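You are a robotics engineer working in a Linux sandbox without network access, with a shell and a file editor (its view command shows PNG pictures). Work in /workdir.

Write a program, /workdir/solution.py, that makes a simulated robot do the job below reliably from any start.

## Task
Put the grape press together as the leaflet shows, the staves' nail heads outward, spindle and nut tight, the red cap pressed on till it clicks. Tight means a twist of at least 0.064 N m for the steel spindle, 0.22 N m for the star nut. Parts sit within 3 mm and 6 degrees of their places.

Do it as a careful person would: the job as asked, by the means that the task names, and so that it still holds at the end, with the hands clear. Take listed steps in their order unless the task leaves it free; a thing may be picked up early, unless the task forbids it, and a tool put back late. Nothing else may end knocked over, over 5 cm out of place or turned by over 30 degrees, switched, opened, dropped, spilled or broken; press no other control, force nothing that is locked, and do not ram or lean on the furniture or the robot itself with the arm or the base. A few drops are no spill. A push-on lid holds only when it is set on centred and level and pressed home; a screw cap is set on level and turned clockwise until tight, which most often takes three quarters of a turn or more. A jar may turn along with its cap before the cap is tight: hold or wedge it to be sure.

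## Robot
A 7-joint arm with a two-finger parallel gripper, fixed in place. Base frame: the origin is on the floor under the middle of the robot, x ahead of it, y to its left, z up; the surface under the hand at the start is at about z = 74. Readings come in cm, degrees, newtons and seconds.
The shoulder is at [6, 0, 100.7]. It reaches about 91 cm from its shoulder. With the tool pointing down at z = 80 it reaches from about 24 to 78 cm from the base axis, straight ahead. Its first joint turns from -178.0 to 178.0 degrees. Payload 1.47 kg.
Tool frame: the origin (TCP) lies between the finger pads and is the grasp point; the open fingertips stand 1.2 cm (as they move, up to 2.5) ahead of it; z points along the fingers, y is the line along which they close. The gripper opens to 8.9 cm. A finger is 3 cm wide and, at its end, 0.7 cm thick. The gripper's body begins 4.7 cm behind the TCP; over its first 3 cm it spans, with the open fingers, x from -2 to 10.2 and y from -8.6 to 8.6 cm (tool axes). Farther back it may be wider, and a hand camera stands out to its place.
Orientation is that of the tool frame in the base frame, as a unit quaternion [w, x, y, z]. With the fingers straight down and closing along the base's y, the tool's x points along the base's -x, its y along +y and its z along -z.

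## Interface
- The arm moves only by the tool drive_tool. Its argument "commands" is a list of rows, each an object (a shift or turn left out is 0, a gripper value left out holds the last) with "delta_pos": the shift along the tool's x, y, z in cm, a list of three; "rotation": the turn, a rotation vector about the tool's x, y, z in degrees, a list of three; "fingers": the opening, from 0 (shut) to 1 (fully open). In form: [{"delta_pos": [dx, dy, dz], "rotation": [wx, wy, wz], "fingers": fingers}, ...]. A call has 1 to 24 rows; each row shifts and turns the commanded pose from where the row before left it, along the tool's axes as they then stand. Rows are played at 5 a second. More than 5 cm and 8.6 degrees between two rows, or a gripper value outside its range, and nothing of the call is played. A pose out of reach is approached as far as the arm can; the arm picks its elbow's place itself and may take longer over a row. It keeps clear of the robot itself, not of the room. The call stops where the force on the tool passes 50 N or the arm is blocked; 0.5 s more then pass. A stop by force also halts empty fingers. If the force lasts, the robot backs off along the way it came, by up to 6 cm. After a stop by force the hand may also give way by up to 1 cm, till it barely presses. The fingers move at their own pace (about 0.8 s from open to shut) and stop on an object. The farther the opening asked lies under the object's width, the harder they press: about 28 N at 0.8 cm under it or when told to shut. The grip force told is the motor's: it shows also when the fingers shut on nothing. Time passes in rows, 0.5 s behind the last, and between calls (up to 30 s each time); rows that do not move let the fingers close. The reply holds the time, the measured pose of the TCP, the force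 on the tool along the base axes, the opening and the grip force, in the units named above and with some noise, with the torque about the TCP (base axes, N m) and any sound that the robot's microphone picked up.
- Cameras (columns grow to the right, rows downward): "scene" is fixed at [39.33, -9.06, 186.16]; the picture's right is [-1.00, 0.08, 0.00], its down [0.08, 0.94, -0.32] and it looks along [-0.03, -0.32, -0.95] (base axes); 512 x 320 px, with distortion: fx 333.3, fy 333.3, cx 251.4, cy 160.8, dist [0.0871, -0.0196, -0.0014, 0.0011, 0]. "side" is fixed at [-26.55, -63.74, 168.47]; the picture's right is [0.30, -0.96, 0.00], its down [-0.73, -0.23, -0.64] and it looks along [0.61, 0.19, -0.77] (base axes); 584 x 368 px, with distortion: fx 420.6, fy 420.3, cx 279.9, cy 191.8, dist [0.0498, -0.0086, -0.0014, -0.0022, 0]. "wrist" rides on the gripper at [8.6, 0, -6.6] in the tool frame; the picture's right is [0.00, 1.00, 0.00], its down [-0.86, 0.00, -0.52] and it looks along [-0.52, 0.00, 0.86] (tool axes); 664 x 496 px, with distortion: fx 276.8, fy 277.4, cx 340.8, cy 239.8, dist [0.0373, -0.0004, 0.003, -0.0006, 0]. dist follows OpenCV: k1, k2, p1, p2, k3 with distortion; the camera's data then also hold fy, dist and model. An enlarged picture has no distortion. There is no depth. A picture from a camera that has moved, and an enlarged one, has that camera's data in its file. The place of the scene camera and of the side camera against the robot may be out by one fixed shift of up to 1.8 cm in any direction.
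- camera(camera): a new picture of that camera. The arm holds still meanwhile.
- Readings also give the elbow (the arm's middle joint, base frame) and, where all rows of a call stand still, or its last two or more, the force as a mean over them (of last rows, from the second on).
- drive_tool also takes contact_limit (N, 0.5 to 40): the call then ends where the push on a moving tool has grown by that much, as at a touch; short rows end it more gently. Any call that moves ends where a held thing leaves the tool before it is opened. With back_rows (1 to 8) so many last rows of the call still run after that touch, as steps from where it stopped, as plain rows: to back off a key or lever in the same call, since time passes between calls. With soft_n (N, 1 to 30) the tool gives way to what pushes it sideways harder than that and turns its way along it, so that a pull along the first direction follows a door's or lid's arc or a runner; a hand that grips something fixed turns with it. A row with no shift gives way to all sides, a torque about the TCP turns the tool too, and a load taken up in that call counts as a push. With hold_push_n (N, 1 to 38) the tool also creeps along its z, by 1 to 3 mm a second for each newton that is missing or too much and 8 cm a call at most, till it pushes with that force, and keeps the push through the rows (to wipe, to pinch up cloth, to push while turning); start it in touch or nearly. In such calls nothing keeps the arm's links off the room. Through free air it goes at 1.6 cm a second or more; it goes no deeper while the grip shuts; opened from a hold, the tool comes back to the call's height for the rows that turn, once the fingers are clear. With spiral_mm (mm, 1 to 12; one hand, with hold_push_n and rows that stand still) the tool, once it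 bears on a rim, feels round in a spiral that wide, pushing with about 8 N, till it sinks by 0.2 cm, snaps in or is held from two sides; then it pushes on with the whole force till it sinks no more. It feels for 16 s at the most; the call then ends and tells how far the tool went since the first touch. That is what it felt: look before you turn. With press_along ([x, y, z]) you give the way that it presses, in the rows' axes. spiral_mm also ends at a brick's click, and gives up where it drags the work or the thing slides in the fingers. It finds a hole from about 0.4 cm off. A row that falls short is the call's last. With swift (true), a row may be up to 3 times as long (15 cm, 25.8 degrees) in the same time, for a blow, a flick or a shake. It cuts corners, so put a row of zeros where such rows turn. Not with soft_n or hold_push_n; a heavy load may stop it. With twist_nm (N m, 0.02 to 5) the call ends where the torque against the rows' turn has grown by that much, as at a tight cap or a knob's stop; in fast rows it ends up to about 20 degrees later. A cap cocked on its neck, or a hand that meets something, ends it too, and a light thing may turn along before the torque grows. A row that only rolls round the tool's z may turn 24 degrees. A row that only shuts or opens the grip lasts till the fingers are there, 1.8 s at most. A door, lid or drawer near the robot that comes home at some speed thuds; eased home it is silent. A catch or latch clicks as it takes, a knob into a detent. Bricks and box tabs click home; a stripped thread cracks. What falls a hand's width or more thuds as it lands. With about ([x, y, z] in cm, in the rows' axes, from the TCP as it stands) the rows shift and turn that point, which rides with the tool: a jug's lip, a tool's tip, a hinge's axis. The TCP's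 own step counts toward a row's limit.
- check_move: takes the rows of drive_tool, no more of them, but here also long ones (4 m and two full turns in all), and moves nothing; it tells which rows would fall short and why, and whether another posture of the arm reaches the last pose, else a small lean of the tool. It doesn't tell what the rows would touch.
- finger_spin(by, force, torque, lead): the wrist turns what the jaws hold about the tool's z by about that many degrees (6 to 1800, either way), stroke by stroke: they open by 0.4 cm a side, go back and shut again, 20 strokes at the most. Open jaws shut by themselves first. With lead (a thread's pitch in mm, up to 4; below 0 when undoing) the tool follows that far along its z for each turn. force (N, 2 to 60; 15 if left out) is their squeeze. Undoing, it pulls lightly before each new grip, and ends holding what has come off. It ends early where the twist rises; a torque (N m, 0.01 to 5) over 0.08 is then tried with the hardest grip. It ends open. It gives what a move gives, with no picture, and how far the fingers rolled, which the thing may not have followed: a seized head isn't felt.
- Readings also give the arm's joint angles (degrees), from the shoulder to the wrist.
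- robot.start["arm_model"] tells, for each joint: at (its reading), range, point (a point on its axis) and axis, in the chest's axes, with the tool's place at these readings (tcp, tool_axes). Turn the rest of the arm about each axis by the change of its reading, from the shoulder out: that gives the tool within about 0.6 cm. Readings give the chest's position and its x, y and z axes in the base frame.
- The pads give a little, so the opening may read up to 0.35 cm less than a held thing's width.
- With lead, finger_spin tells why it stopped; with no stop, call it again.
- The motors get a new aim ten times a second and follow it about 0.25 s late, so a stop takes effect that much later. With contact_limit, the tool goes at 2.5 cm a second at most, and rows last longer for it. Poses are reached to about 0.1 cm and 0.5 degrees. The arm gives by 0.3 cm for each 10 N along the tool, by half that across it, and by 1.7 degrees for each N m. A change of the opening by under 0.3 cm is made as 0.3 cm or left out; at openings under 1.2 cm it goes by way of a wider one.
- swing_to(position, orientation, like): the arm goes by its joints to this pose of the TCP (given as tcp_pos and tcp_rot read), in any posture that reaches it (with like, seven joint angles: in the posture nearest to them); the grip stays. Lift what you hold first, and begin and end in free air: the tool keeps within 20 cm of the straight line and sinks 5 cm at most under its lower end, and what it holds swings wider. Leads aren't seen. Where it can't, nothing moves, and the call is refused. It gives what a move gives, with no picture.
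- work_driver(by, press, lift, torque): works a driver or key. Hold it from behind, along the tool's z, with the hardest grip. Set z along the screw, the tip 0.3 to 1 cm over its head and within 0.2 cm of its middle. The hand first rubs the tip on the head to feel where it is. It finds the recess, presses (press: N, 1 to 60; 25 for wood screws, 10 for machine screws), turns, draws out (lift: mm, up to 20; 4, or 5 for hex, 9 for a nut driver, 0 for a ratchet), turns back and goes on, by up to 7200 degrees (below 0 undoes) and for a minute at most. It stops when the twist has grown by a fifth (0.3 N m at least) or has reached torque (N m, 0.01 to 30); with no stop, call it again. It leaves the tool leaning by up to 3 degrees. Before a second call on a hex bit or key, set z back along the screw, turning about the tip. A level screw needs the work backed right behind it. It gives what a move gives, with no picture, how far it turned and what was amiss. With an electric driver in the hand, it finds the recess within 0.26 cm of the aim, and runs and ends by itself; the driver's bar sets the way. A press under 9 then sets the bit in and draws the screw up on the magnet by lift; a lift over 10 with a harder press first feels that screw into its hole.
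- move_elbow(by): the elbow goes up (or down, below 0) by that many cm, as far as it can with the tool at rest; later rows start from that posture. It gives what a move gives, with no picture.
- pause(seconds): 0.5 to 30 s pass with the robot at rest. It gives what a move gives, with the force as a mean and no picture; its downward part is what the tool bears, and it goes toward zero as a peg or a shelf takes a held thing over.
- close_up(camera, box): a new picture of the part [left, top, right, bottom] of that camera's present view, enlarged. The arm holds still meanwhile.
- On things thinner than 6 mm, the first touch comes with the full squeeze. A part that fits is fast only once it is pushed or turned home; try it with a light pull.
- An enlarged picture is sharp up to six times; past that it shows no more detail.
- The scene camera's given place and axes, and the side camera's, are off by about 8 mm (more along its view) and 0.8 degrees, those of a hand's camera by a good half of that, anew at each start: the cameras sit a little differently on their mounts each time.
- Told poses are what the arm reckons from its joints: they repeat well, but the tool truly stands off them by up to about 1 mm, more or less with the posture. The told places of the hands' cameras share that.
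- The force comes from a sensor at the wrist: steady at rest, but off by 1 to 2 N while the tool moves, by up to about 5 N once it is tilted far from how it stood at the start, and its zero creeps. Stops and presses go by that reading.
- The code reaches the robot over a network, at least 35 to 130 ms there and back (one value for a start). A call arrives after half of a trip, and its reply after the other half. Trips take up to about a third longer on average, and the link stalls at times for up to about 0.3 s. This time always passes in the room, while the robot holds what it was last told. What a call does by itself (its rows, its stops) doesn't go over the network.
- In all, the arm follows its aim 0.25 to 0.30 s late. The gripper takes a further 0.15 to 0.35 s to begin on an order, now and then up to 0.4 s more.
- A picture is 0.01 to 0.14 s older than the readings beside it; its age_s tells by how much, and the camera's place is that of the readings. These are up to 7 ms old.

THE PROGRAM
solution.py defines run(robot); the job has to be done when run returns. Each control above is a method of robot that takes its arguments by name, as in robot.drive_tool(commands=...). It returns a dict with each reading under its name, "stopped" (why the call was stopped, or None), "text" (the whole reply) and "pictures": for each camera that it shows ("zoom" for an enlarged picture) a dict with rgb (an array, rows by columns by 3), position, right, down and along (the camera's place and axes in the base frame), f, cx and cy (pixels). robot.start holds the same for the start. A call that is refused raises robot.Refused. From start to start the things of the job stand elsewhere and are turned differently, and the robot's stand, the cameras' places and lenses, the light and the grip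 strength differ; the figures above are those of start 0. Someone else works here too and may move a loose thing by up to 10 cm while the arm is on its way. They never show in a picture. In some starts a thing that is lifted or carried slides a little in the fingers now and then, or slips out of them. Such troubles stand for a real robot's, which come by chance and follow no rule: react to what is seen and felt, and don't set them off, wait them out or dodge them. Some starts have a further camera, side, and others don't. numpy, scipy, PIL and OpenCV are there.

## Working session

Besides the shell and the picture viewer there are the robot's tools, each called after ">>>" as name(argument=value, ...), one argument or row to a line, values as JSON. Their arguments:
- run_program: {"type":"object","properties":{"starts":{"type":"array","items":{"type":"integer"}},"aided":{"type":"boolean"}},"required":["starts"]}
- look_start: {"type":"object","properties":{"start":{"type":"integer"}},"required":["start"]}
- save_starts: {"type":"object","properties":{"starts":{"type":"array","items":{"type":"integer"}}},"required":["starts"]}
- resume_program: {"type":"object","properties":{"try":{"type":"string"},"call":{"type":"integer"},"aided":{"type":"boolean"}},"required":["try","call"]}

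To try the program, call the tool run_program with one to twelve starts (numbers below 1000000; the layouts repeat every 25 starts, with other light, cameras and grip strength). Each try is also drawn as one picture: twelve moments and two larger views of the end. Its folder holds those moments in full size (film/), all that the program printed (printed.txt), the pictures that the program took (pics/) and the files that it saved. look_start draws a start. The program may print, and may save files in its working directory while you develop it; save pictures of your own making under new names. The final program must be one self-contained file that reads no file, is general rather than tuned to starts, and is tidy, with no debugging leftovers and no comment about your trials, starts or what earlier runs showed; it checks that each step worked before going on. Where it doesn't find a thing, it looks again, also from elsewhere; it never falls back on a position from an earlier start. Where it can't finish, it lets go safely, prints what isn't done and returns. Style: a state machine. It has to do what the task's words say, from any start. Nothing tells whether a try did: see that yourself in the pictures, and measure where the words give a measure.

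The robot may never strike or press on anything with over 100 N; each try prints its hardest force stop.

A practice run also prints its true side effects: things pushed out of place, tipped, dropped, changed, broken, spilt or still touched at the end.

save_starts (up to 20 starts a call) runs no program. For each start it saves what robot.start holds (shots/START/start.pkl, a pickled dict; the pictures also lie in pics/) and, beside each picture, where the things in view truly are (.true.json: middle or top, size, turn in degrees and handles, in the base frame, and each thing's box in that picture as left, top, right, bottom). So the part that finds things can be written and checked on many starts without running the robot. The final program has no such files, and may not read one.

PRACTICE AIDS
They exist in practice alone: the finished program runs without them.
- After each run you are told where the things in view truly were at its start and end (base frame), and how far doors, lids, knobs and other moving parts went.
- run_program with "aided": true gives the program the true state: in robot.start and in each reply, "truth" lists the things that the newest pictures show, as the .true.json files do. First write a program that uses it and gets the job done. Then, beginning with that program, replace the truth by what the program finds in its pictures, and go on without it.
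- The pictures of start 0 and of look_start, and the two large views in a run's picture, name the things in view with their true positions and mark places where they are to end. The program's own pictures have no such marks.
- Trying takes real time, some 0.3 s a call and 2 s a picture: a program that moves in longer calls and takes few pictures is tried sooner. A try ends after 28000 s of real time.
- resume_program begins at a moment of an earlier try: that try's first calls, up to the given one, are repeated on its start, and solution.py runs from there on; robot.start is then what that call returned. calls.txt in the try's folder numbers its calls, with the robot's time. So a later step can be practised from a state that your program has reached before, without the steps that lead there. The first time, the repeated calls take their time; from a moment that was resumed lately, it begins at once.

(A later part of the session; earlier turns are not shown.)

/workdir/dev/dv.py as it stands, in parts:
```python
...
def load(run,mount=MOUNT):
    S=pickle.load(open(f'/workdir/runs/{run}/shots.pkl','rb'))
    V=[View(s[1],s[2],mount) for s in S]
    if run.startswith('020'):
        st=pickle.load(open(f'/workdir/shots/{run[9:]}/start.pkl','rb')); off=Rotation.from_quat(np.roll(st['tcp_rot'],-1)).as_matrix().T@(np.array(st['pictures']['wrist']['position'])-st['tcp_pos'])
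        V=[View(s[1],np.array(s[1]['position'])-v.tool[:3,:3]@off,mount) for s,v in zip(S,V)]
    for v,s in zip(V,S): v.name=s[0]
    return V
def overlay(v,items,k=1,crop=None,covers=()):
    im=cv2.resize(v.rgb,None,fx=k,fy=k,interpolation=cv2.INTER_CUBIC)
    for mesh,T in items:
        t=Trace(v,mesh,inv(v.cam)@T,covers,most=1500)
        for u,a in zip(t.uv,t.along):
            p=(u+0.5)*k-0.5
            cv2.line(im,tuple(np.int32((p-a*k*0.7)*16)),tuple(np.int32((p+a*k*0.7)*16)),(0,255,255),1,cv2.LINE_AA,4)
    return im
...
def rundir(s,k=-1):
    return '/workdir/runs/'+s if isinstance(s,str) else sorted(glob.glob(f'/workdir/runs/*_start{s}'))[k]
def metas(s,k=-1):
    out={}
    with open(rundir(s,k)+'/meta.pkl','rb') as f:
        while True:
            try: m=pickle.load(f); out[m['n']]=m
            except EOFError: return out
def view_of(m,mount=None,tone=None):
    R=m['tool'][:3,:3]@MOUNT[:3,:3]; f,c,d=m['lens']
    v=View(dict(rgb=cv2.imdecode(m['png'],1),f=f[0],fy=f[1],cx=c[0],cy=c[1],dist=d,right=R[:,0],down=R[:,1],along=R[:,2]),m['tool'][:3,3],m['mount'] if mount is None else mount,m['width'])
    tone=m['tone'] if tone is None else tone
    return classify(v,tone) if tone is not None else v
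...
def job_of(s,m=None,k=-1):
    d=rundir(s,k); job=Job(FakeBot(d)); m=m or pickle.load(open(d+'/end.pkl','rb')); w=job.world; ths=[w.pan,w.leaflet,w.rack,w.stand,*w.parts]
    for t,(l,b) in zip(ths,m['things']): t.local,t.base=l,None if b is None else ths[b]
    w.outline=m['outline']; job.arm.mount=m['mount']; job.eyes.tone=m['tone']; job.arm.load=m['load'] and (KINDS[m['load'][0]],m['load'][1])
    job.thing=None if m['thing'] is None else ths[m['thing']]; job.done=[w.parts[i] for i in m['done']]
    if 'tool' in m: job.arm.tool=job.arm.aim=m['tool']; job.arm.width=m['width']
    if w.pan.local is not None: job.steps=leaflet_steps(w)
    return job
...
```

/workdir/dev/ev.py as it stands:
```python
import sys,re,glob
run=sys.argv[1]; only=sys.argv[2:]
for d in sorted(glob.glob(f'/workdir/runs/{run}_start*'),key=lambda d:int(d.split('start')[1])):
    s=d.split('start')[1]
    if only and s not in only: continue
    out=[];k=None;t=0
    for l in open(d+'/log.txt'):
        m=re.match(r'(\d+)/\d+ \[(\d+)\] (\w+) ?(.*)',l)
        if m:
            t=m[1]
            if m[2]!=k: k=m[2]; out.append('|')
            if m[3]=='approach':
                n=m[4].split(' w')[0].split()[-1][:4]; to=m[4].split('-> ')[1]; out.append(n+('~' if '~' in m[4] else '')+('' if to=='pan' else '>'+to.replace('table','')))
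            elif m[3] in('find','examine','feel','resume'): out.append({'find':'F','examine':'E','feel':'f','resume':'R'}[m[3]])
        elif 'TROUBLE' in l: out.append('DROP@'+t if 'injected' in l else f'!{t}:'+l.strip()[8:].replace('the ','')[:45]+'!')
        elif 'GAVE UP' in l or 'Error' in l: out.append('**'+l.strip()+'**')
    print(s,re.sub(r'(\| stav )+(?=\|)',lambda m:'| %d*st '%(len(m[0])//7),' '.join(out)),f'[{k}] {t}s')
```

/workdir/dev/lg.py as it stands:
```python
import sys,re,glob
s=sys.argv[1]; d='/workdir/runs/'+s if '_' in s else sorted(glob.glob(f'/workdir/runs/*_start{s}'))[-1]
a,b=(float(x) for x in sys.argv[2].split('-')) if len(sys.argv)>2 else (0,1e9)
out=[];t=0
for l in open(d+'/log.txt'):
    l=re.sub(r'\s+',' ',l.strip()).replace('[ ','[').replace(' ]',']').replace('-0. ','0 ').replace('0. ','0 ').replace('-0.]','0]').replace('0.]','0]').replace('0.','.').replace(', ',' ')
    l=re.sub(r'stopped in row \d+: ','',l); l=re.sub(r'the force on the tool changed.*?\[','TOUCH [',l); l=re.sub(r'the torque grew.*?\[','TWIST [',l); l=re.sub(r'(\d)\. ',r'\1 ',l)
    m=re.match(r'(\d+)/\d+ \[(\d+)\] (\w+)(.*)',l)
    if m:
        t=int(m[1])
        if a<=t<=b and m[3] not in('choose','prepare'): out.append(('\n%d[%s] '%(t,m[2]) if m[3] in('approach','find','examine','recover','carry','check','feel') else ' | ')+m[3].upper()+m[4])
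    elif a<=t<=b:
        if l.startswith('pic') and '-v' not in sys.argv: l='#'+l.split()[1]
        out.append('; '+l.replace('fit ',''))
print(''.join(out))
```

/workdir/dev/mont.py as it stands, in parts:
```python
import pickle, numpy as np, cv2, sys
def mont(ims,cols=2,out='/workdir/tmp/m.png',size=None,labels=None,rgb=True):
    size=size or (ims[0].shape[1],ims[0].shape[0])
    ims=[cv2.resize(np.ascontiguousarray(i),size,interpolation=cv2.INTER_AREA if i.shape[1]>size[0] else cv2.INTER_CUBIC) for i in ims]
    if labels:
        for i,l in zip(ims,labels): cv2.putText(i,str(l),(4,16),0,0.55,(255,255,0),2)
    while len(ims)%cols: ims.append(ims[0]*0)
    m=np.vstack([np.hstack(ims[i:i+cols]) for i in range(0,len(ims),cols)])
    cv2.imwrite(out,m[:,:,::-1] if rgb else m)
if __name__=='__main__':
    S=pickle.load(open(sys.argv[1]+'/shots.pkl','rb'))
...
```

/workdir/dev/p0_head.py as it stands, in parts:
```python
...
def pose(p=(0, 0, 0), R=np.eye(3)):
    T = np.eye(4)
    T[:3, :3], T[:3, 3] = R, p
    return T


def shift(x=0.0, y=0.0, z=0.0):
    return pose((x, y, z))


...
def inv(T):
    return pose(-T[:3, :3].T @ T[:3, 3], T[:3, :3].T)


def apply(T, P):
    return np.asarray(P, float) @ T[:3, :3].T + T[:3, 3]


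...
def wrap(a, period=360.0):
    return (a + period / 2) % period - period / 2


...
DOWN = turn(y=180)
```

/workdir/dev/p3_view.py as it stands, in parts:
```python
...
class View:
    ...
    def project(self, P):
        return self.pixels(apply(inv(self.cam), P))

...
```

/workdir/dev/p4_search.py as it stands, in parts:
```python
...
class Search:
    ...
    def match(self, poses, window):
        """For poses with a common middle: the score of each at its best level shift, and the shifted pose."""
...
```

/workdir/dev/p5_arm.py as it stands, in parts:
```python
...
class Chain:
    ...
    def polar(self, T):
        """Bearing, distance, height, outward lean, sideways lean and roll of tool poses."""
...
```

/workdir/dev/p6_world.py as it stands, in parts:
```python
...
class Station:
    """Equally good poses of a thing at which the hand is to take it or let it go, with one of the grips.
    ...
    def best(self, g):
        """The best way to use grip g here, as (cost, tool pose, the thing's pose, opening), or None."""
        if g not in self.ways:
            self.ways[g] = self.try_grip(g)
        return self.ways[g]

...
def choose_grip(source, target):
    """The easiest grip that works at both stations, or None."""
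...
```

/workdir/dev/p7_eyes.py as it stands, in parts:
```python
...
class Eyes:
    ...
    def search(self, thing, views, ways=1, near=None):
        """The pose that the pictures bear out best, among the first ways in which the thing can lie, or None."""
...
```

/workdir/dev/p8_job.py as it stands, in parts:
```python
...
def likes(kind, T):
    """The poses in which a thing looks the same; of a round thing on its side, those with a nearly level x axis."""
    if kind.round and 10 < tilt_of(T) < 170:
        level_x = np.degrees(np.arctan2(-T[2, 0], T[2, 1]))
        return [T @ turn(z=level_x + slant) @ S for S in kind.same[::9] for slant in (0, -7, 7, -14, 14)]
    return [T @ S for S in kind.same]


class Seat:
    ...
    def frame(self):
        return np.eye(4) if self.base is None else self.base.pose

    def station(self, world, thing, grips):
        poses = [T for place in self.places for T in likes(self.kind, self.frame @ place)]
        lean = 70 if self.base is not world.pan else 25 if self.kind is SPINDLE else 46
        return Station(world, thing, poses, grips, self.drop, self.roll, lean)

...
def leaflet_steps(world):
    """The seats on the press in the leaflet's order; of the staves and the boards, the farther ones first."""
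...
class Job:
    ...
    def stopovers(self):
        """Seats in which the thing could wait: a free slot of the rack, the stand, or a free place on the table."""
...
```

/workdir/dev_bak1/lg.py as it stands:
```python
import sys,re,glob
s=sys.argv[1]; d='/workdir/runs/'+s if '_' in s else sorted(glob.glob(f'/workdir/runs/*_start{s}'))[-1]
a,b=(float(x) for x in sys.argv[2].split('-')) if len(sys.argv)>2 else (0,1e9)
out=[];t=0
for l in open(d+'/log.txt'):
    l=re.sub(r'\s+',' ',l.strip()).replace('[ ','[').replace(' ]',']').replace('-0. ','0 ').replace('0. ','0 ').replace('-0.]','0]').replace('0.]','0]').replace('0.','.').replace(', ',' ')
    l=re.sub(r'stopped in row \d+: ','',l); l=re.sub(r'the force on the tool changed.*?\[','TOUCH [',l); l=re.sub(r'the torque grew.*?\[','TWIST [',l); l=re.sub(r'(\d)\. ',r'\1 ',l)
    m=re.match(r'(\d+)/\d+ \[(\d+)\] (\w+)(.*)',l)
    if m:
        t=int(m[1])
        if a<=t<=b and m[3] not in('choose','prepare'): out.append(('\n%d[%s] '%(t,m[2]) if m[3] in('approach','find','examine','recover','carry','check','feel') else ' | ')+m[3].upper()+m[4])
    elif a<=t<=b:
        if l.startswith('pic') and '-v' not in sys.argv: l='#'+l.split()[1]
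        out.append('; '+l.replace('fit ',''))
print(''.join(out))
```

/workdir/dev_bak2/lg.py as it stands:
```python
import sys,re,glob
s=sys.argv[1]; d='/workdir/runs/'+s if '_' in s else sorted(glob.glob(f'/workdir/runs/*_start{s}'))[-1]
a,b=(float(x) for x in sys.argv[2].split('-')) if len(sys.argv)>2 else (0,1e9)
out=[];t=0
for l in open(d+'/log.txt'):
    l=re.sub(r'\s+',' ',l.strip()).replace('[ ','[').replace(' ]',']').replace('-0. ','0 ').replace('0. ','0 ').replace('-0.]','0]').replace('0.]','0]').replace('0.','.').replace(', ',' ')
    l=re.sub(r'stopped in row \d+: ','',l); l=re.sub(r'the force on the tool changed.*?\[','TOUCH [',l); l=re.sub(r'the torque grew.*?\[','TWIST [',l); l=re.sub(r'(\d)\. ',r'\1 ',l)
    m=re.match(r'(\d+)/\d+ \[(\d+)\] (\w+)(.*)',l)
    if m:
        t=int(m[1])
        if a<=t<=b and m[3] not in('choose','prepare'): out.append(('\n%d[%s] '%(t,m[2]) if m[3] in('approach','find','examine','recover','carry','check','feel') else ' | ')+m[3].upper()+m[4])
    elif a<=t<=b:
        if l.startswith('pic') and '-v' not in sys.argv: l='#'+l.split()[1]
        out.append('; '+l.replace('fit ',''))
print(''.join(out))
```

>>> run_program(
  starts=[75,77,78,81,83,84],
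)

```text
start 75: the program ran to its end; ended at 1881 s after 945 calls; force stops 0; side effects: none; picture: runs/029_start75/film.png
truly, at the start (base frame, cm): press pan middle [51.2, -43.7, 78.3], turned -134.0 degrees; oak stave middle [60.5, -13.8, 79.2], turned -135.0 degrees; oak stave middle [64.0, -17.3, 79.2], turned -135.0 degrees; oak stave middle [67.5, -20.9, 79.2], turned -135.0 degrees; oak stave middle [71.1, -24.4, 79.2], turned -135.0 degrees; oak stave middle [74.6, -27.9, 79.2], turned -135.0 degrees; oak stave middle [56.9, -17.3, 79.2], turned -135.0 degrees; oak stave middle [60.5, -20.9, 79.2], turned -135.0 degrees; oak stave middle [64.0, -24.4, 79.2], turned -135.0 degrees; oak stave middle [67.5, -27.9, 79.2], turned -135.0 degrees; oak stave middle [71.1, -31.5, 79.2], turned -135.0 degrees; drain grid middle [33.7, -68.9, 75.7], turned 89.0 degrees; iron hoop middle [42.9, -25.2, 74.7], turned -131.0 degrees; pressing board middle [27.0, -56.5, 78.0], turned -133.0 degrees; pressing board middle [22.4, -81.0, 78.0], turned -168.0 degrees; thrust plate middle [29.1, -39.0, 74.5], turned -119.0 degrees
truly, at the end (base frame, cm): press pan middle [51.2, -43.7, 78.3], turned -134.0 degrees; oak stave middle [58.8, -44.2, 85.4], turned 47.0 degrees; oak stave middle [74.0, -7.9, 75.1], turned -116.0 degrees; oak stave middle [59.7, -37.4, 85.4], turned 118.0 degrees; oak stave middle [71.1, -24.4, 79.2], turned -135.0 degrees; oak stave middle [74.6, -27.9, 79.2], turned -135.0 degrees; oak stave middle [62.4, -34.4, 75.7], turned -151.0 degrees; oak stave middle [70.1, -9.9, 74.5], turned -92.0 degrees; oak stave middle [55.7, -45.9, 85.4], turned 10.0 degrees; oak stave middle [67.5, -27.9, 79.2], turned -135.0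 degrees; oak stave middle [71.1, -31.5, 79.2], turned -135.0 degrees; drain grid middle [54.7, -40.2, 82.7], turned 116.0 degrees; iron hoop middle [42.9, -25.2, 74.7], turned -131.0 degrees; pressing board middle [26.9, -55.8, 78.0], turned -130.0 degrees; pressing board middle [22.4, -81.0, 78.0], turned -168.0 degrees; thrust plate middle [29.1, -39.0, 74.5], turned -119.0 degrees
excess 0.01
Trouble in 'inject': injected
Trouble in 'feel': the spindle does not go in
Trouble in 'feel': the spindle does not go in
Trouble in 'carry': it slipped out of the fingers
Trouble in 'inject': injected
Trouble in 'prepare': there is no way to grip the stave
Trouble in 'inject': it slipped out of the fingers
Trouble in 'inject': injected
Trouble in 'prepare': there is no way to grip the stave
Trouble in 'inject': injected
The press is put together.
done 5 t 1880.5 real 2226

start 77: the program ran to its end; ended at 1651 s after 849 calls; force stops 0; side effects: none; picture: runs/029_start77/film.png
truly, at the start (base frame, cm): press pan middle [68.0, 2.5, 78.3], turned -95.0 degrees; oak stave middle [47.5, 29.2, 79.2], turned -80.0 degrees; oak stave middle [52.4, 30.1, 79.2], turned -80.0 degrees; oak stave middle [57.4, 30.9, 79.2], turned -80.0 degrees; oak stave middle [62.3, 31.8, 79.2], turned -80.0 degrees; oak stave middle [67.2, 32.6, 79.2], turned -80.0 degrees; oak stave middle [48.3, 24.3, 79.2], turned -80.0 degrees; oak stave middle [53.3, 25.1, 79.2], turned -80.0 degrees; oak stave middle [58.2, 26.0, 79.2], turned -80.0 degrees; oak stave middle [63.1, 26.8, 79.2], turned -80.0 degrees; oak stave middle [68.1, 27.7, 79.2], turned -80.0 degrees; drain grid middle [72.2, -24.9, 75.7], turned -110.0 degrees; iron hoop middle [47.8, 4.9, 74.7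], turned -87.0 degrees; pressing board middle [57.9, -21.1, 78.0], turned -89.0 degrees; pressing board middle [72.4, -41.6, 78.0], turned 128.0 degrees; thrust plate middle [50.4, -29.6, 74.5], turned 13.0 degrees
truly, at the end (base frame, cm): press pan middle [68.0, 2.5, 78.3], turned -95.0 degrees; oak stave middle [56.8, 19.2, 74.5], turned -81.0 degrees; oak stave middle [61.2, 22.3, 76.5], turned -176.0 degrees; oak stave middle [51.6, 46.2, 74.5], turned 137.0 degrees; oak stave middle [63.1, 32.0, 79.2], turned -80.0 degrees; oak stave middle [67.2, 32.6, 79.2], turned -80.0 degrees; oak stave middle [46.1, 46.1, 74.5], turned -30.0 degrees; oak stave middle [73.3, 10.4, 85.4], turned 121.0 degrees; oak stave middle [72.8, 3.5, 85.4], turned 49.0 degrees; oak stave middle [70.6, 12.7, 85.4], turned 157.0 degrees; oak stave middle [68.1, 27.7, 79.2], turned -80.0 degrees; drain grid middle [68.5, 7.4, 82.7], turned -63.0 degrees; iron hoop middle [47.8, 4.9, 74.7], turned -87.0 degrees; pressing board middle [57.9, -21.1, 78.0], turned -89.0 degrees; pressing board middle [72.4, -41.6, 78.0], turned 128.0 degrees; thrust plate middle [50.4, -29.5, 74.5], turned 13.0 degrees
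excess 0.03
Trouble in 'inject': injected
Trouble in 'carry': the stand is not where it was
Trouble in 'inject': injected
Trouble in 'grasp': it slipped out of the fingers
Trouble in 'carry': it slipped out of the fingers
Trouble in 'inject': injected
Trouble in 'prepare': there is no way to grip the stave
Trouble in 'inject': injected
Trouble in 'prepare': there is no way to grip the stave
Trouble in 'inject': injected
Trouble in 'prepare': there is no way to grip the stave
The press is put together.
done 5 t 1651.2 real 2055

start 78: the program ran to its end; ended at 1412 s after 732 calls; force stops 0; side effects: none; picture: runs/029_start78/film.png
truly, at the start (base frame, cm): press pan middle [49.7, 42.0, 78.3], turned -52.0 degrees; oak stave middle [19.3, 59.1, 79.2], turned -62.0 degrees; oak stave middle [23.7, 61.4, 79.2], turned -62.0 degrees; oak stave middle [28.1, 63.8, 79.2], turned -62.0 degrees; oak stave middle [32.5, 66.1, 79.2], turned -62.0 degrees; oak stave middle [36.9, 68.5, 79.2], turned -62.0 degrees; oak stave middle [21.6, 54.7, 79.2], turned -62.0 degrees; oak stave middle [26.0, 57.0, 79.2], turned -62.0 degrees; oak stave middle [30.4, 59.4, 79.2], turned -62.0 degrees; oak stave middle [34.8, 61.7, 79.2], turned -62.0 degrees; oak stave middle [39.3, 64.1, 79.2], turned -62.0 degrees; drain grid middle [73.5, 26.4, 75.7], turned -58.0 degrees; iron hoop middle [31.2, 30.3, 74.7], turned -37.0 degrees; pressing board middle [68.1, -0.4, 78.0], turned -28.0 degrees; pressing board middle [82.1, 15.0, 78.0], turned -152.0 degrees; thrust plate middle [61.6, 21.3, 74.5], turned 129.0 degrees
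truly, at the end (base frame, cm): press pan middle [49.7, 42.0, 78.3], turned -52.0 degrees; oak stave middle [48.3, 51.4, 85.4], turned 164.0 degrees; oak stave middle [52.4, 46.0, 85.4], turned 92.0 degrees; oak stave middle [44.7, 51.3, 85.4], turned -160.0 degrees; oak stave middle [32.5, 66.1, 79.2], turned -62.0 degrees; oak stave middle [36.9, 68.5, 79.2], turned -62.0 degrees; oak stave middle [51.2, 49.4, 85.4], turned 128.0 degrees; oak stave middle [23.6, 69.3, 75.5], turned -139.0 degrees; oak stave middle [48.8, 63.8, 74.5], turned -32.0 degrees; oak stave middle [34.8, 61.7, 79.2], turned -62.0 degrees; oak stave middle [39.3, 64.1, 79.2], turned -62.0 degrees; drain grid middle [46.7, 45.9, 82.7], turned -31.0 degrees; iron hoop middle [31.2, 30.3, 74.7], turned -37.0 degrees; pressing board middle [68.1, -0.4, 78.0], turned -28.0 degrees; pressing board middle [82.1, 15.0, 78.0], turned -152.0 degrees; thrust plate middle [61.8, 21.2, 74.5], turned 129.0 degrees
excess -0.05
Trouble in 'inject': injected
Trouble in 'inject': injected
Trouble in 'inject': injected
Trouble in 'prepare': there is no way to grip the stave
Trouble in 'inject': injected
Trouble in 'inject': injected
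Trouble in 'prepare': there is no way to grip the stave
The press is put together.
done 6 t 1412.3 real 1803

start 81: the program ran to its end; ended at 1220 s after 613 calls; force stops 0; side effects: none; picture: runs/029_start81/film.png
truly, at the start (base frame, cm): press pan middle [62.1, 0.9, 78.3], turned -87.0 degrees; oak stave middle [44.6, 30.2, 79.2], turned -90.0 degrees; oak stave middle [49.6, 30.2, 79.2], turned -90.0 degrees; oak stave middle [54.6, 30.3, 79.2], turned -90.0 degrees; oak stave middle [59.6, 30.3, 79.2], turned -90.0 degrees; oak stave middle [64.6, 30.3, 79.2], turned -90.0 degrees; oak stave middle [44.7, 25.2, 79.2], turned -90.0 degrees; oak stave middle [49.7, 25.2, 79.2], turned -90.0 degrees; oak stave middle [54.7, 25.3, 79.2], turned -90.0 degrees; oak stave middle [59.7, 25.3, 79.2], turned -90.0 degrees; oak stave middle [64.7, 25.3, 79.2], turned -90.0 degrees; drain grid middle [62.5, -23.9, 75.7], turned 112.0 degrees; iron hoop middle [40.2, 8.0, 74.7], turned -80.0 degrees; pressing board middle [43.8, -26.0, 78.0], turned -177.0 degrees; pressing board middle [59.5, -39.4, 78.0], turned 84.0 degrees; thrust plate middle [44.5, -16.1, 74.5], turned -79.0 degrees
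truly, at the end (base frame, cm): press pan middle [62.1, 0.9, 78.3], turned -87.0 degrees; oak stave middle [67.6, 6.1, 85.4], turned 93.0 degrees; oak stave middle [45.9, 16.3, 74.5], turned -165.0 degrees; oak stave middle [63.3, 11.3, 85.4], turned 165.0 degrees; oak stave middle [59.6, 30.3, 79.2], turned -90.0 degrees; oak stave middle [64.6, 30.3, 79.2], turned -90.0 degrees; oak stave middle [52.2, 20.3, 74.5], turned -95.0 degrees; oak stave middle [66.3, 9.4, 85.4], turned 129.0 degrees; oak stave middle [66.7, 2.6, 85.4], turned 57.0 degrees; oak stave middle [59.7, 25.3, 79.2], turned -90.0 degrees; oak stave middle [64.7, 25.3, 79.2], turned -90.0 degrees; drain grid middle [61.8, 5.8, 82.7], turned 145.0 degrees; iron hoop middle [40.2, 8.0, 74.7], turned -80.0 degrees; pressing board middle [43.8, -26.0, 78.0], turned -177.0 degrees; pressing board middle [59.5, -39.4, 78.0], turned 84.0 degrees; thrust plate middle [44.5, -16.1, 74.5], turned -79.0 degrees
excess 0.01
Trouble in 'inject': injected
Trouble in 'feel': the spindle does not go in
Trouble in 'inject': injected
Trouble in 'prepare': there is no way to grip the stave
Trouble in 'inject': injected
Trouble in 'inject': injected
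Trouble in 'prepare': there is no way to grip the stave
Trouble in 'inject': injected
The press is put together.
done 6 t 1219.9 real 1571

start 83: the program ran to its end; ended at 1942 s after 990 calls; force stops 0; side effects: none; picture: runs/029_start83/film.png
truly, at the start (base frame, cm): press pan middle [68.7, 1.3, 78.3], turned -91.0 degrees; oak stave middle [47.1, 28.5, 79.2], turned -92.0 degrees; oak stave middle [52.1, 28.3, 79.2], turned -92.0 degrees; oak stave middle [57.1, 28.1, 79.2], turned -92.0 degrees; oak stave middle [62.1, 28.0, 79.2], turned -92.0 degrees; oak stave middle [67.1, 27.8, 79.2], turned -92.0 degrees; oak stave middle [46.9, 23.5, 79.2], turned -92.0 degrees; oak stave middle [51.9, 23.3, 79.2], turned -92.0 degrees; oak stave middle [56.9, 23.1, 79.2], turned -92.0 degrees; oak stave middle [61.9, 23.0, 79.2], turned -92.0 degrees; oak stave middle [66.9, 22.8, 79.2], turned -92.0 degrees; drain grid middle [74.6, -34.1, 75.7], turned -86.0 degrees; iron hoop middle [48.5, 8.0, 74.7], turned -83.0 degrees; pressing board middle [49.2, -28.8, 78.0], turned 13.0 degrees; pressing board middle [60.4, -43.4, 78.0], turned 91.0 degrees; thrust plate middle [53.1, -9.4, 74.5], turned -111.0 degrees
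truly, at the end (base frame, cm): press pan middle [68.7, 1.3, 78.3], turned -91.0 degrees; oak stave middle [48.3, 24.1, 76.6], turned -176.0 degrees; oak stave middle [53.0, 36.8, 74.5], turned -175.0 degrees; oak stave middle [52.2, 33.2, 75.6], turned 87.0 degrees; oak stave middle [62.1, 28.0, 79.2], turned -92.0 degrees; oak stave middle [67.1, 27.8, 79.2], turned -92.0 degrees; oak stave middle [48.6, 43.3, 74.5], turned -45.0 degrees; oak stave middle [73.5, 9.4, 85.4], turned 125.0 degrees; oak stave middle [73.4, 2.6, 85.4], turned 53.0 degrees; oak stave middle [70.7, 11.6, 85.4], turned 161.0 degrees; oak stave middle [66.9, 22.8, 79.2], turned -92.0 degrees; drain grid middle [68.8, 6.2, 82.7], turned -60.0 degrees; iron hoop middle [48.5, 8.0, 74.7], turned -83.0 degrees; pressing board middle [49.2, -28.8, 78.0], turned 13.0 degrees; pressing board middle [60.4, -43.4, 78.0], turned 91.0 degrees; thrust plate middle [53.1, -9.4, 74.5], turned -111.0 degrees
excess -0.02
Trouble in 'inject': injected
Trouble in 'feel': the spindle does not go in
Trouble in 'feel': the spindle does not go in
Trouble in 'carry': it slipped out of the fingers
Trouble in 'inject': injected
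Trouble in 'carry': it slipped out of the fingers
Trouble in 'inject': injected
Trouble in 'prepare': there is no way to grip the stave
Trouble in 'inject': injected
Trouble in 'prepare': there is no way to grip the stave
Trouble in 'inject': it slipped out of the fingers
Trouble in 'prepare': there is no way to grip the stave
The press is put together.
done 5 t 1941.9 real 2337

start 84: the program ran to its end; ended at 1126 s after 557 calls; force stops 0; side effects: none; picture: runs/029_start84/film.png
truly, at the start (base frame, cm): press pan middle [39.5, 47.7, 78.3], turned -44.0 degrees; oak stave middle [8.6, 60.7, 79.2], turned -47.0 degrees; oak stave middle [12.3, 64.1, 79.2], turned -47.0 degrees; oak stave middle [15.9, 67.5, 79.2], turned -47.0 degrees; oak stave middle [19.6, 71.0, 79.2], turned -47.0 degrees; oak stave middle [23.2, 74.4, 79.2], turned -47.0 degrees; oak stave middle [12.0, 57.1, 79.2], turned -47.0 degrees; oak stave middle [15.7, 60.5, 79.2], turned -47.0 degrees; oak stave middle [19.3, 63.9, 79.2], turned -47.0 degrees; oak stave middle [23.0, 67.3, 79.2], turned -47.0 degrees; oak stave middle [26.6, 70.7, 79.2], turned -47.0 degrees; drain grid middle [65.0, 31.1, 75.7], turned -50.0 degrees; iron hoop middle [21.3, 39.0, 74.7], turned -41.0 degrees; pressing board middle [55.7, 25.5, 78.0], turned -41.0 degrees; pressing board middle [75.1, 20.1, 78.0], turned -1.0 degrees; thrust plate middle [35.1, 20.0, 74.5], turned 166.0 degrees
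truly, at the end (base frame, cm): press pan middle [39.5, 47.7, 78.3], turned -44.0 degrees; oak stave middle [36.8, 56.9, 85.4], turned 172.0 degrees; oak stave middle [41.7, 52.1, 85.4], turned 100.0 degrees; oak stave middle [33.3, 56.3, 85.4], turned -151.0 degrees; oak stave middle [19.6, 71.0, 79.2], turned -47.0 degrees; oak stave middle [23.2, 74.4, 79.2], turned -47.0 degrees; oak stave middle [40.0, 55.3, 85.4], turned 136.0 degrees; oak stave middle [27.3, 60.4, 75.3], turned -160.0 degrees; oak stave middle [23.8, 56.7, 75.3], turned 39.0 degrees; oak stave middle [23.0, 67.3, 79.2], turned -47.0 degrees; oak stave middle [26.6, 70.7, 79.2], turned -47.0 degrees; drain grid middle [36.0, 51.1, 82.7], turned 4.0 degrees; iron hoop middle [21.3, 39.0, 74.7], turned -41.0 degrees; pressing board middle [55.7, 25.5, 78.0], turned -41.0 degrees; pressing board middle [75.1, 20.1, 78.0], turned -1.0 degrees; thrust plate middle [35.1, 20.0, 74.5], turned 166.0 degrees
excess 0.00
Trouble in 'inject': injected
Trouble in 'carry': it slipped out of the fingers
Trouble in 'inject': injected
Trouble in 'inject': injected
Trouble in 'inject': injected
Trouble in 'prepare': there is no way to grip the stave
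Trouble in 'inject': injected
Trouble in 'prepare': there is no way to grip the stave
The press is put together.
done 6 t 1125.8 real 1471
```

```bash
cd /workdir/dev; python ev.py 029
```

```text
75 | spin DROP@96 F E spin>stand f f f f f f f f !298:spindle does not go in! f f f f f f f f !375:spindle does not go in! f f !392:it slipped out of fingers! E spin>stand f E spin | grid | stav DROP@719 F E !756:there is no way to grip stave! stav | stav !826:it slipped out of fingers! F E stav>89 E stav>89 E stav>89 E stav>89 E stav>89 E stav>89 E stav>89 E stav>89 E stav>89 E stav>89 E stav>89 E stav>89 E stav>89 E stav>89 E stav>89 **GAVE UP stave** stav E stav>89 DROP@1665 F E !1715:there is no way to grip stave! stav | stav DROP@1776 F E stav | [5] 1880s
77 | spin DROP@99 F E spin>90 E spin>stand !211:stand is not where it was! F E spin>stand f E spin | grid | stav DROP@536 F E stav~>89 E stav>89 E stav>89 E stav>89 E stav>89 E stav>89 E stav>89 E stav>89 !933:it slipped out of fingers! E stav>89 E stav>89 !1036:it slipped out of fingers! E stav>89 E stav>89 E stav>89 E stav>89 E stav>89 **GAVE UP stave** stav DROP@1298 F E !1337:there is no way to grip stave! stav | stav DROP@1402 F E !1439:there is no way to grip stave! stav E stav | stav DROP@1549 E !1579:there is no way to grip stave! stav | [5] 1651s
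78 | spin DROP@90 F E spin>90 E spin>stand E spin | grid | stav DROP@418 F E stav>89 E stav>89 E stav>89 E stav>89 E stav>89 E stav>89 E stav>89 E stav>rack E stav | stav DROP@885 F E !926:there is no way to grip stave! stav | stav E stav DROP@1026 F E stav>89 E stav>rack E stav | stav E stav DROP@1296 F E !1341:there is no way to grip stave! stav | [6] 1412s
81 | spin DROP@101 F E spin>stand f f f f f f f f !214:spindle does not go in! E spin>stand E spin>stand f f E spin | grid | stav DROP@590 F E !628:there is no way to grip stave! stav | stav E stav>rack DROP@744 E stav | stav DROP@844 F E !887:there is no way to grip stave! stav E stav | stav DROP@989 F E stav>89 E stav>rack E stav | [6] 1220s
83 | spin DROP@102 F E spin>90 f f f f f f f f !213:spindle does not go in! E spin>90 f f f f f f f f !318:spindle does not go in! E spin>stand f f E spin | grid !654:it slipped out of fingers! F E grid | stav DROP@748 E stav>rack !806:it slipped out of fingers! F E stav~>89 E stav~>89 E stav~>89 E stav~>89 E stav~>89 E stav~>89 E stav~>89 E stav~>89 E stav~>89 E stav~>89 E stav~>89 E stav~>89 E stav~>89 E stav~>89 **GAVE UP stave** stav E stav DROP@1604 F E !1643:there is no way to grip stave! stav | stav DROP@1712 F E !1759:there is no way to grip stave! stav | stav !1828:it slipped out of fingers! F E !1869:there is no way to grip stave! stav | [5] 1942s
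84 | spin DROP@96 F E spin>90 E spin>stand f E spin | grid !457:it slipped out of fingers! F E grid | stav DROP@555 F E stav>89 E stav | stav DROP@737 F E stav>rack E stav | stav DROP@887 F E !930:there is no way to grip stave! stav | stav DROP@1004 F E !1047:there is no way to grip stave! stav | [6] 1126s
```

```bash
cd /workdir/dev && sed -n 100,140p dv.py; cat mont.py | head -20; cat > cases.py <<'E'
from dv import *
import re
def cases(run,pattern="no way to grip"):
    out=[]
    for d in sorted(glob.glob(f'/workdir/runs/{run}_start*')):
        n=0
        for l in open(d+'/log.txt'):
            m=re.match(r'\s+pic (\d+)',l)
            if m: n=int(m[1])
            if 'TROUBLE' in l and pattern in l: out.append((os.path.basename(d),n))
    return out
def state_after(r,n):
    M=metas(r); m=M[n+1] if n+1 in M else pickle.load(open(rundir(r)+'/end.pkl','rb'))
    job=job_of(r,m); w=job.world; job.thing=[w.pan,w.leaflet,w.rack,w.stand,*w.parts][M[n]['thing']]
    job.steps=leaflet_steps(w); job.seat=job.steps[len(job.done)]
    return job,M
if __name__=='__main__':
    ims=[]
    for k,(r,n) in enumerate(cases('029')):
        job,M=state_after(r,n); th=job.thing; w=job.world
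        v=view_of(M[n-1]); im=overlay(v,[(th.kind.mesh,th.pose)],1,covers=[]); c=np.int32(v.project(th.middle)).clip((130,100),(530,390))
        im=im[c[1]-100:c[1]+100,c[0]-130:c[0]+130].copy(); cv2.putText(im,f'{k} {r[9:]}',(3,14),0,.5,(255,255,0),2); ims.append(im)
        L=inv(w.rack.pose)@th.pose
        print(k,r,n,'rack xyz',apply(L,th.kind.centre).round(1),'z',L[:3,2].round(2),'y',L[:3,1].round(2),'polar',w.chain.polar(shift(*th.middle)@DOWN)[:2].round(), 'head az %.0f'%wrap(np.degrees(np.arctan2(th.pose[1,2],th.pose[0,2]))-w.chain.polar(shift(*th.middle)@DOWN)[0]))
    ims+=[0*ims[0]]*(-len(ims)%5)
    cv2.imwrite('/workdir/tmp/m.png',np.vstack([np.hstack(ims[i:i+5]) for i in range(0,len(ims),5)])[...,::-1])
E
python cases.py
```

```text
    w.outline=m['outline']; job.arm.mount=m['mount']; job.eyes.tone=m['tone']; job.arm.load=m['load'] and (KINDS[m['load'][0]],m['load'][1])
    job.thing=None if m['thing'] is None else ths[m['thing']]; job.done=[w.parts[i] for i in m['done']]
    if 'tool' in m: job.arm.tool=job.arm.aim=m['tool']; job.arm.width=m['width']
    if w.pan.local is not None: job.steps=leaflet_steps(w)
    return job
def crop(v,items,p,size=240,k=4):
    return cv2.getRectSubPix(overlay(v,items,k),(size,size),tuple(map(float,v.project(p)*k)))
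RATED=[]; _l0=leaders
def leaders(kind,rated,count):
    if isinstance(rated,list): RATED[:]=[rated]
    return _l0(kind,rated,count)
def top(kind,n=3):
    R=RATED[0]
    return [([m for m,X in R if X is T][0],T) for T in _l0(kind,R,n)]
import pickle, numpy as np, cv2, sys
def mont(ims,cols=2,out='/workdir/tmp/m.png',size=None,labels=None,rgb=True):
    size=size or (ims[0].shape[1],ims[0].shape[0])
    ims=[cv2.resize(np.ascontiguousarray(i),size,interpolation=cv2.INTER_AREA if i.shape[1]>size[0] else cv2.INTER_CUBIC) for i in ims]
    if labels:
        for i,l in zip(ims,labels): cv2.putText(i,str(l),(4,16),0,0.55,(255,255,0),2)
    while len(ims)%cols: ims.append(ims[0]*0)
    m=np.vstack([np.hstack(ims[i:i+cols]) for i in range(0,len(ims),cols)])
    cv2.imwrite(out,m[:,:,::-1] if rgb else m)
if __name__=='__main__':
    S=pickle.load(open(sys.argv[1]+'/shots.pkl','rb'))
    sel=[(i,s) for i,s in enumerate(S) if s[0] in sys.argv[2].split(',')]
    cols=int(sys.argv[3]) if len(sys.argv)>3 else 2
    mont([s[1]['rgb'] for i,s in sel],cols,labels=[i for i,s in sel],size=(664,496),out='/workdir/tmp/'+(sys.argv[4] if len(sys.argv)>4 else 'm')+'.png')
0 029_start75 53 rack xyz [10.6  5.7  1.7] z [0.26 0.96 0.05] y [ 0.03  0.04 -1.  ] polar [-31.  66.] head az -29
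1 029_start75 150 rack xyz [-11.9  -6.2   0.7] z [-0.67  0.74  0.06] y [-0.16 -0.07 -0.98] polar [-9. 65.] head az 6
2 029_start77 128 rack xyz [ 8.9 -2.3  0.6] z [-0.01 -1.   -0.  ] y [ 0. -0.  1.] polar [21. 54.] head az 169
3 029_start77 137 rack xyz [6.8 2.3 2.4] z [-0.98  0.1   0.17] y [0.17 0.01 0.98] polar [22. 59.] head az 72
4 029_start77 150 rack xyz [-2.5  5.7  6.7] z [-0.05 -0.02 -1.  ] y [ 0.   -1.    0.02] polar [29. 65.] head az 91
5 029_start78 89 rack xyz [-9.2 -1.2  1.5] z [-0.93 -0.23 -0.28] y [-0.29 -0.    0.96] polar [76. 71.] head az 56
6 029_start78 129 rack xyz [ 7.4 18.   0.5] z [-0.5   0.87 -0.  ] y [-0. -0. -1.] polar [56. 77.] head az 2
7 029_start81 52 rack xyz [ 7.4 -2.6  0.5] z [0.09 1.   0.  ] y [ 0.  0. -1.] polar [24. 50.] head az -29
8 029_start81 78 rack xyz [11.2 -8.8  0.5] z [0.97 0.25 0.  ] y [ 0. -0. -1.] polar [22. 43.] head az -97
9 029_start83 152 rack xyz [ 1.5 -8.6  2.6] z [1.  0.1 0. ] y [ 0. -0. -1.] polar [30. 49.] head az -116
10 029_start83 163 rack xyz [-10.9  -4.2   0.6] z [-0.99 -0.11  0.  ] y [0. 0. 1.] polar [38. 60.] head az 56
11 029_start83 174 rack xyz [-7.4 -4.8  1.6] z [-0.03 -1.    0.  ] y [ 0. -0. -1.] polar [36. 57.] head az 141
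12 029_start84 78 rack xyz [10.5  3.7  1.3] z [ 0.89 -0.43  0.16] y [ 0.18  0.   -0.98] polar [71. 64.] head az -143
13 029_start84 89 rack xyz [10.6 -1.6  1.3] z [ 0.98 -0.06  0.21] y [-0.21  0.02  0.98] polar [73. 60.] head az -123
```

View /workdir/tmp/m.png

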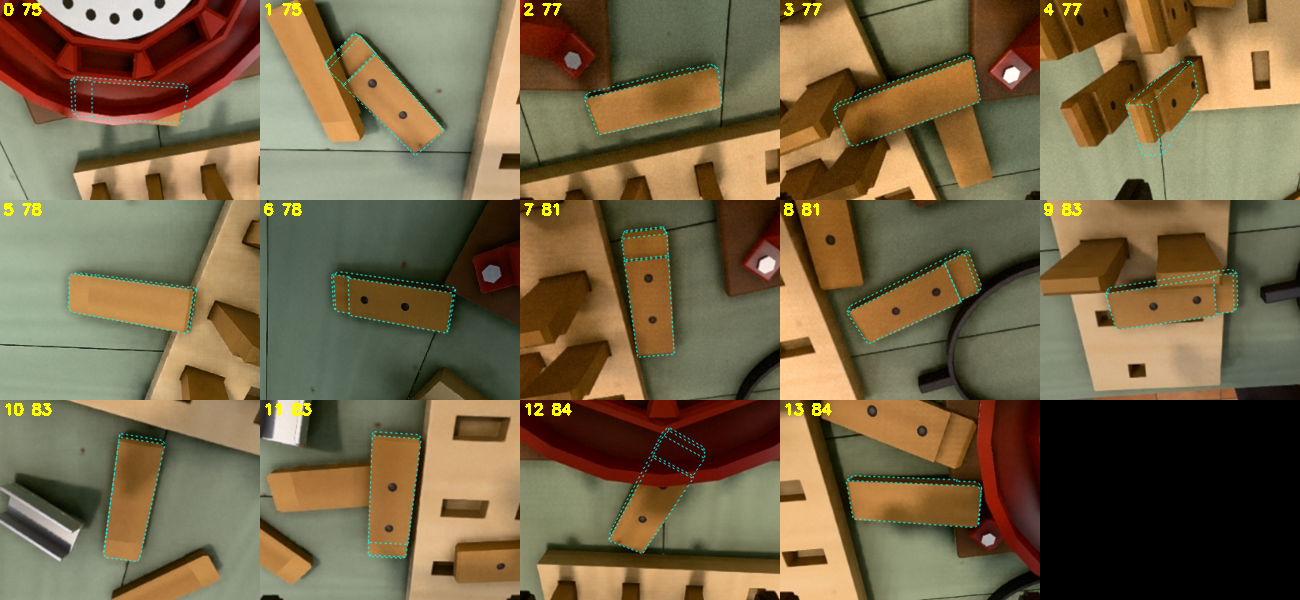

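```bash
cd /workdir/dev && cat > t35.py <<'E'
from dv import *
from cases import *
import time
C=cases('029')
for k in map(int,sys.argv[1:]):
    r,n=C[k]; job,M=state_after(r,n); th=job.thing; w=job.world; kind=th.kind; c=w.chain; t=time.time()
    src=Station(w,th,likes(kind,th.pose),kind.grips)
    ok=[g for g in range(len(kind.grips)) if src.bounds[g].min()<np.inf and src.best(g)]
    goal=job.seat.station(w,th,kind.grips); okg=[g for g in range(len(kind.grips)) if goal.bounds[g].min()<np.inf and goal.best(g)]
    print(k,'grips',len(kind.grips),'source ok',len(ok),'of',np.isfinite(src.bounds.min(1)).sum(),'goal ok',len(okg))
    for s in job.stopovers():
        st=s.station(w,th,kind.grips)
        p=choose_grip(st,goal); q=choose_grip(src,st)
        print('   ','rack' if s.base else 'table',c.polar(shift(*(s.frame@s.places[0])[:3,3])@DOWN)[:2].round(),len(s.places),(s.places[0][2,:3]).round(1),'->goal',p and (p.width,c.polar(p.take)[3:].round(),c.polar(p.leave)[3:].round()),'src->',q and (q.width,c.polar(q.take)[3:].round(),c.polar(q.leave)[3:].round()))
    print(time.time()-t)
E
python t35.py 7 10; python lg.py 029_start78 418-800 | grep APPROACH | cut -c1-130
```

```text
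7 grips 1848 source ok 0 of 14 goal ok 97
    rack [33. 46.] 2 [0. 0. 1.] ->goal (0.8, array([ -0.,  -0., -57.]), array([ -0.,  -0., -88.])) src-> None
    table [38. 58.] 12 [ 0. -1.  0.] ->goal None src-> None
    table [45. 56.] 12 [ 0. -1.  0.] ->goal None src-> None
    table [53. 53.] 12 [ 0. -1.  0.] ->goal None src-> None
    table [44. 64.] 12 [0. 1. 0.] ->goal None src-> None
    table [50. 63.] 12 [0. 1. 0.] ->goal None src-> None
    table [57. 60.] 12 [0. 1. 0.] ->goal None src-> None
    table [44. 58.] 12 [-1.  0.  0.] ->goal (1.1, array([ 14., -48.,  73.]), array([ 0., 40., 91.])) src-> None
    table [51. 54.] 11 [-1.  0.  0.] ->goal (1.1, array([  8., -49.,  80.]), array([ 0., 40., 91.])) src-> None
    table [52. 61.] 12 [-1.  0.  0.] ->goal (1.1, array([ 49.,  10., -12.]), array([ 0., 40., 91.])) src-> None
    table [39. 64.] 12 [1. 0. 0.] ->goal (1.1, array([ 14., -48.,  73.]), array([ -3., -40., -86.])) src-> None
    table [45. 60.] 12 [1. 0. 0.] ->goal (1.1, array([  8., -49.,  80.]), array([ -3., -40., -86.])) src-> None
    table [46. 67.] 12 [1. 0. 0.] ->goal (1.1, array([  8., -49.,  81.]), array([ -3., -40., -86.])) src-> None
7.5831298828125
10 grips 1848 source ok 0 of 16 goal ok 0
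    rack [27. 51.] 2 [0. 0. 1.] ->goal None src-> None
    rack [32. 54.] 2 [0. 0. 1.] ->goal None src-> None
    table [35. 59.] 8 [ 0. -1.  0.] ->goal None src-> None
    table [49. 61.] 9 [ 0. -1.  0.] ->goal None src-> None
    table [39. 57.] 8 [ 0. -1.  0.] ->goal None src-> None
    table [41. 64.] 8 [0. 1. 0.] ->goal None src-> None
    table [54. 62.] 9 [0. 1. 0.] ->goal None src-> None
    table [47. 58.] 9 [0. 1. 0.] ->goal None src-> None
    table [35. 59.] 9 [-1.  0.  0.] ->goal None src-> None
    table [57. 62.] 12 [-1.  0.  0.] ->goal None src-> None
    table [47. 52.] 9 [-1.  0.  0.] ->goal None src-> None
    table [36. 65.] 8 [1. 0. 0.] ->goal None src-> None
    table [49. 67.] 9 [1. 0. 0.] ->goal None src-> None
    table [41. 58.] 9 [1. 0. 0.] ->goal None src-> None
2.818753719329834
454[2] APPROACH stave w2.8 o4.4 take [84 57 79 0 0 106.] leave [88 61 77 0 0 -2.] -> table89; #39; stave r.25 s.79 [-.05 .02 0] [-
500[2] APPROACH stave w2.8 o4.4 take [88 67 77 0 0 -2.] leave [88 68 77 0 0 -2.] -> table89; #44; stave r.25 s.84 [.02 .09 0] [-.3
548[2] APPROACH stave w2.8 o4.4 take [88 67 77 0 0 -2.] leave [88 68 77 0 0 -2.] -> table89; #49; stave r.25 s.84 [.01 .09 0] [-.3
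594[2] APPROACH stave w2.8 o4.4 take [88 67 77 0 0 -2.] leave [88 68 77 0 0 -2.] -> table89; #54; stave r.25 s.84 [.02 .08 0] [-.3
640[2] APPROACH stave w2.8 o4.4 take [88 67 77 0 0 -2.] leave [88 68 77 0 0 -2.] -> table89; #59; stave r.25 s.86 [.02 .1 0] [-.2 
687[2] APPROACH stave w2.8 o4.4 take [88 67 77 0 0 -1.] leave [88 68 77 0 0 -2.] -> table89; #64; stave r.25 s.86 [0 .08 0] [-.3 0
732[2] APPROACH stave w2.8 o4.4 take [88 67 77 0 0 -2.] leave [88 68 77 0 0 -2.] -> table89; #69; stave r.25 s.87 [.01 .07 0] [-.2
777[2] APPROACH stave w2.8 o3.6 take [88 61 77 60 2 -1.] leave [76 55 83 20 -22 -132.] -> rack; #74; stave r.25 s.80 [-.01 .02 0] 
```

```bash
cd /workdir/dev && for r in ../runs/02[2-9]_*; do b=$(basename $r); [ -f $r/log.txt ] && awk -v b=$b '/\] approach/{a=$0} /^[0-9]+\/[0-9]+ /{c=$1" "$3} /left the tool|no longer between/{sub(/.*approach /,"",a); s=$0; sub(/.*measured one/,"",s); sub(/F .*/,"",s); print b, c, a, s}' $r/log.txt | sed -E 's/ +/ /g; s/\. / /g' | python -c "
import sys,re,numpy as np
for l in sys.stdin:
    m=re.search(r'\[ ?([-\d. ]+)\] *$',l); p=np.array(m[1].split(),float) if m else np.zeros(3)
    print(l[:l.rfind('[')].strip(),'AT',round(np.degrees(np.arctan2(p[1],p[0]-6))),round(np.hypot(p[0]-6,p[1])),round(p[2],1))"; done
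```

```text
023_start0 334/466 carry stave w0.8 o2.4 take [-21 59 85 -4 -9 114.] leave [-43 67 91 6 8 -53.] -> pan AT -25 60 93.2
023_start10 306/421 lower spindle w1.2 o2.8 take [58 62 94 -0 0 9.] leave [ 58 62 94 0 -0 -91.] -> pan AT 58 62 97.9
023_start10 431/525 recover spindle w1.2 o2.8 take [58 62 95 -0 -0 10.] leave [ 58 62 94 0 -0 -91.] -> pan AT 58 62 99.5
023_start10 463/553 recover spindle w1.2 o2.8 take [58 62 95 -0 -0 10.] leave [ 58 62 94 0 -0 -91.] -> pan AT 58 62 98.9
023_start11 255/351 carry drain grid w2.2 o3.8 take [17 71 79 36 -4 7.] leave [38 59 86 35 -6 10.] -> pan AT 17 71 80.6
023_start7 893/1325 recover star nut w5.4 o7.0 take [-34 44 77 -0 0 -3.] leave [ -2 55 95 -0 -0 -85.] -> pan AT -2 55 97.4
023_start9 147/293 recover spindle w1.2 o2.8 take [11 52 88 0 -0 1.] leave [ 60 59 94 -0 -0 -86.] -> pan AT 60 59 101.0
024_start7 108/155 carry spout w2.5 o4.1 take [ 21 32 78 -9 -8 140.] leave [-14 55 83 1 -10 -98.] -> pan AT 17 35 85.6
025_start36 1488/1946 carry thrust plate w5.5 o7.2 take [22 46 76 -0 0 -8.] leave [ 37 60 93 -0 -0 -10.] -> pan AT 27 50 89.4
026_start50 271/346 carry stave w0.8 o2.4 take [-19 54 85 0 0 -64.] leave [-40 69 91 0 0 94.] -> pan AT -21 55 95.9
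029_start75 392/512 carry spindle w1.2 o2.8 take [ -62 58 77 20 -22 -133.] leave [-80 62 87 59 10 -10.] -> stand AT -61 57 82.1
029_start75 826/1027 inject stave w0.8 o2.4 take [-21 58 85 4 9 -66.] leave [-37 68 91 5 -9 61.] -> pan AT -23 59 94.7
029_start77 933/1254 grasp stave w2.8 o4.4 take [ 50 64 77 0 0 -10.] leave [ 50 64 77 -0 0 -10.] -> table89 AT 50 64 78.7
029_start77 1036/1367 carry stave w2.8 o4.4 take [ 50 64 77 0 -0 -10.] leave [ 50 64 77 -0 0 -10.] -> table89 AT 50 64 79.2
029_start83 654/867 carry drain grid w2.2 o3.8 take [-26 75 79 36 -2 4.] leave [ 6 62 86 36 -4 7.] -> pan thud AT -11 69 94.9
029_start83 806/1079 carry stave w2.8 o4.4 take [ 42 44 79 9 -49 -101.] leave [ 28 49 83 -35 20 -150.] -> rack AT 28 49 86.6
029_start83 1828/2229 inject stave w0.8 o2.4 take [ 29 58 85 -0 -0 -59.] leave [10 66 91 -0 0 29.] -> pan AT 27 59 94.3
029_start84 457/581 carry drain grid w2.2 o3.8 take [ 29 66 79 19 -31 59.] leave [60 58 86 36 4 -6.] -> pan thud AT 39 63 92.5
```

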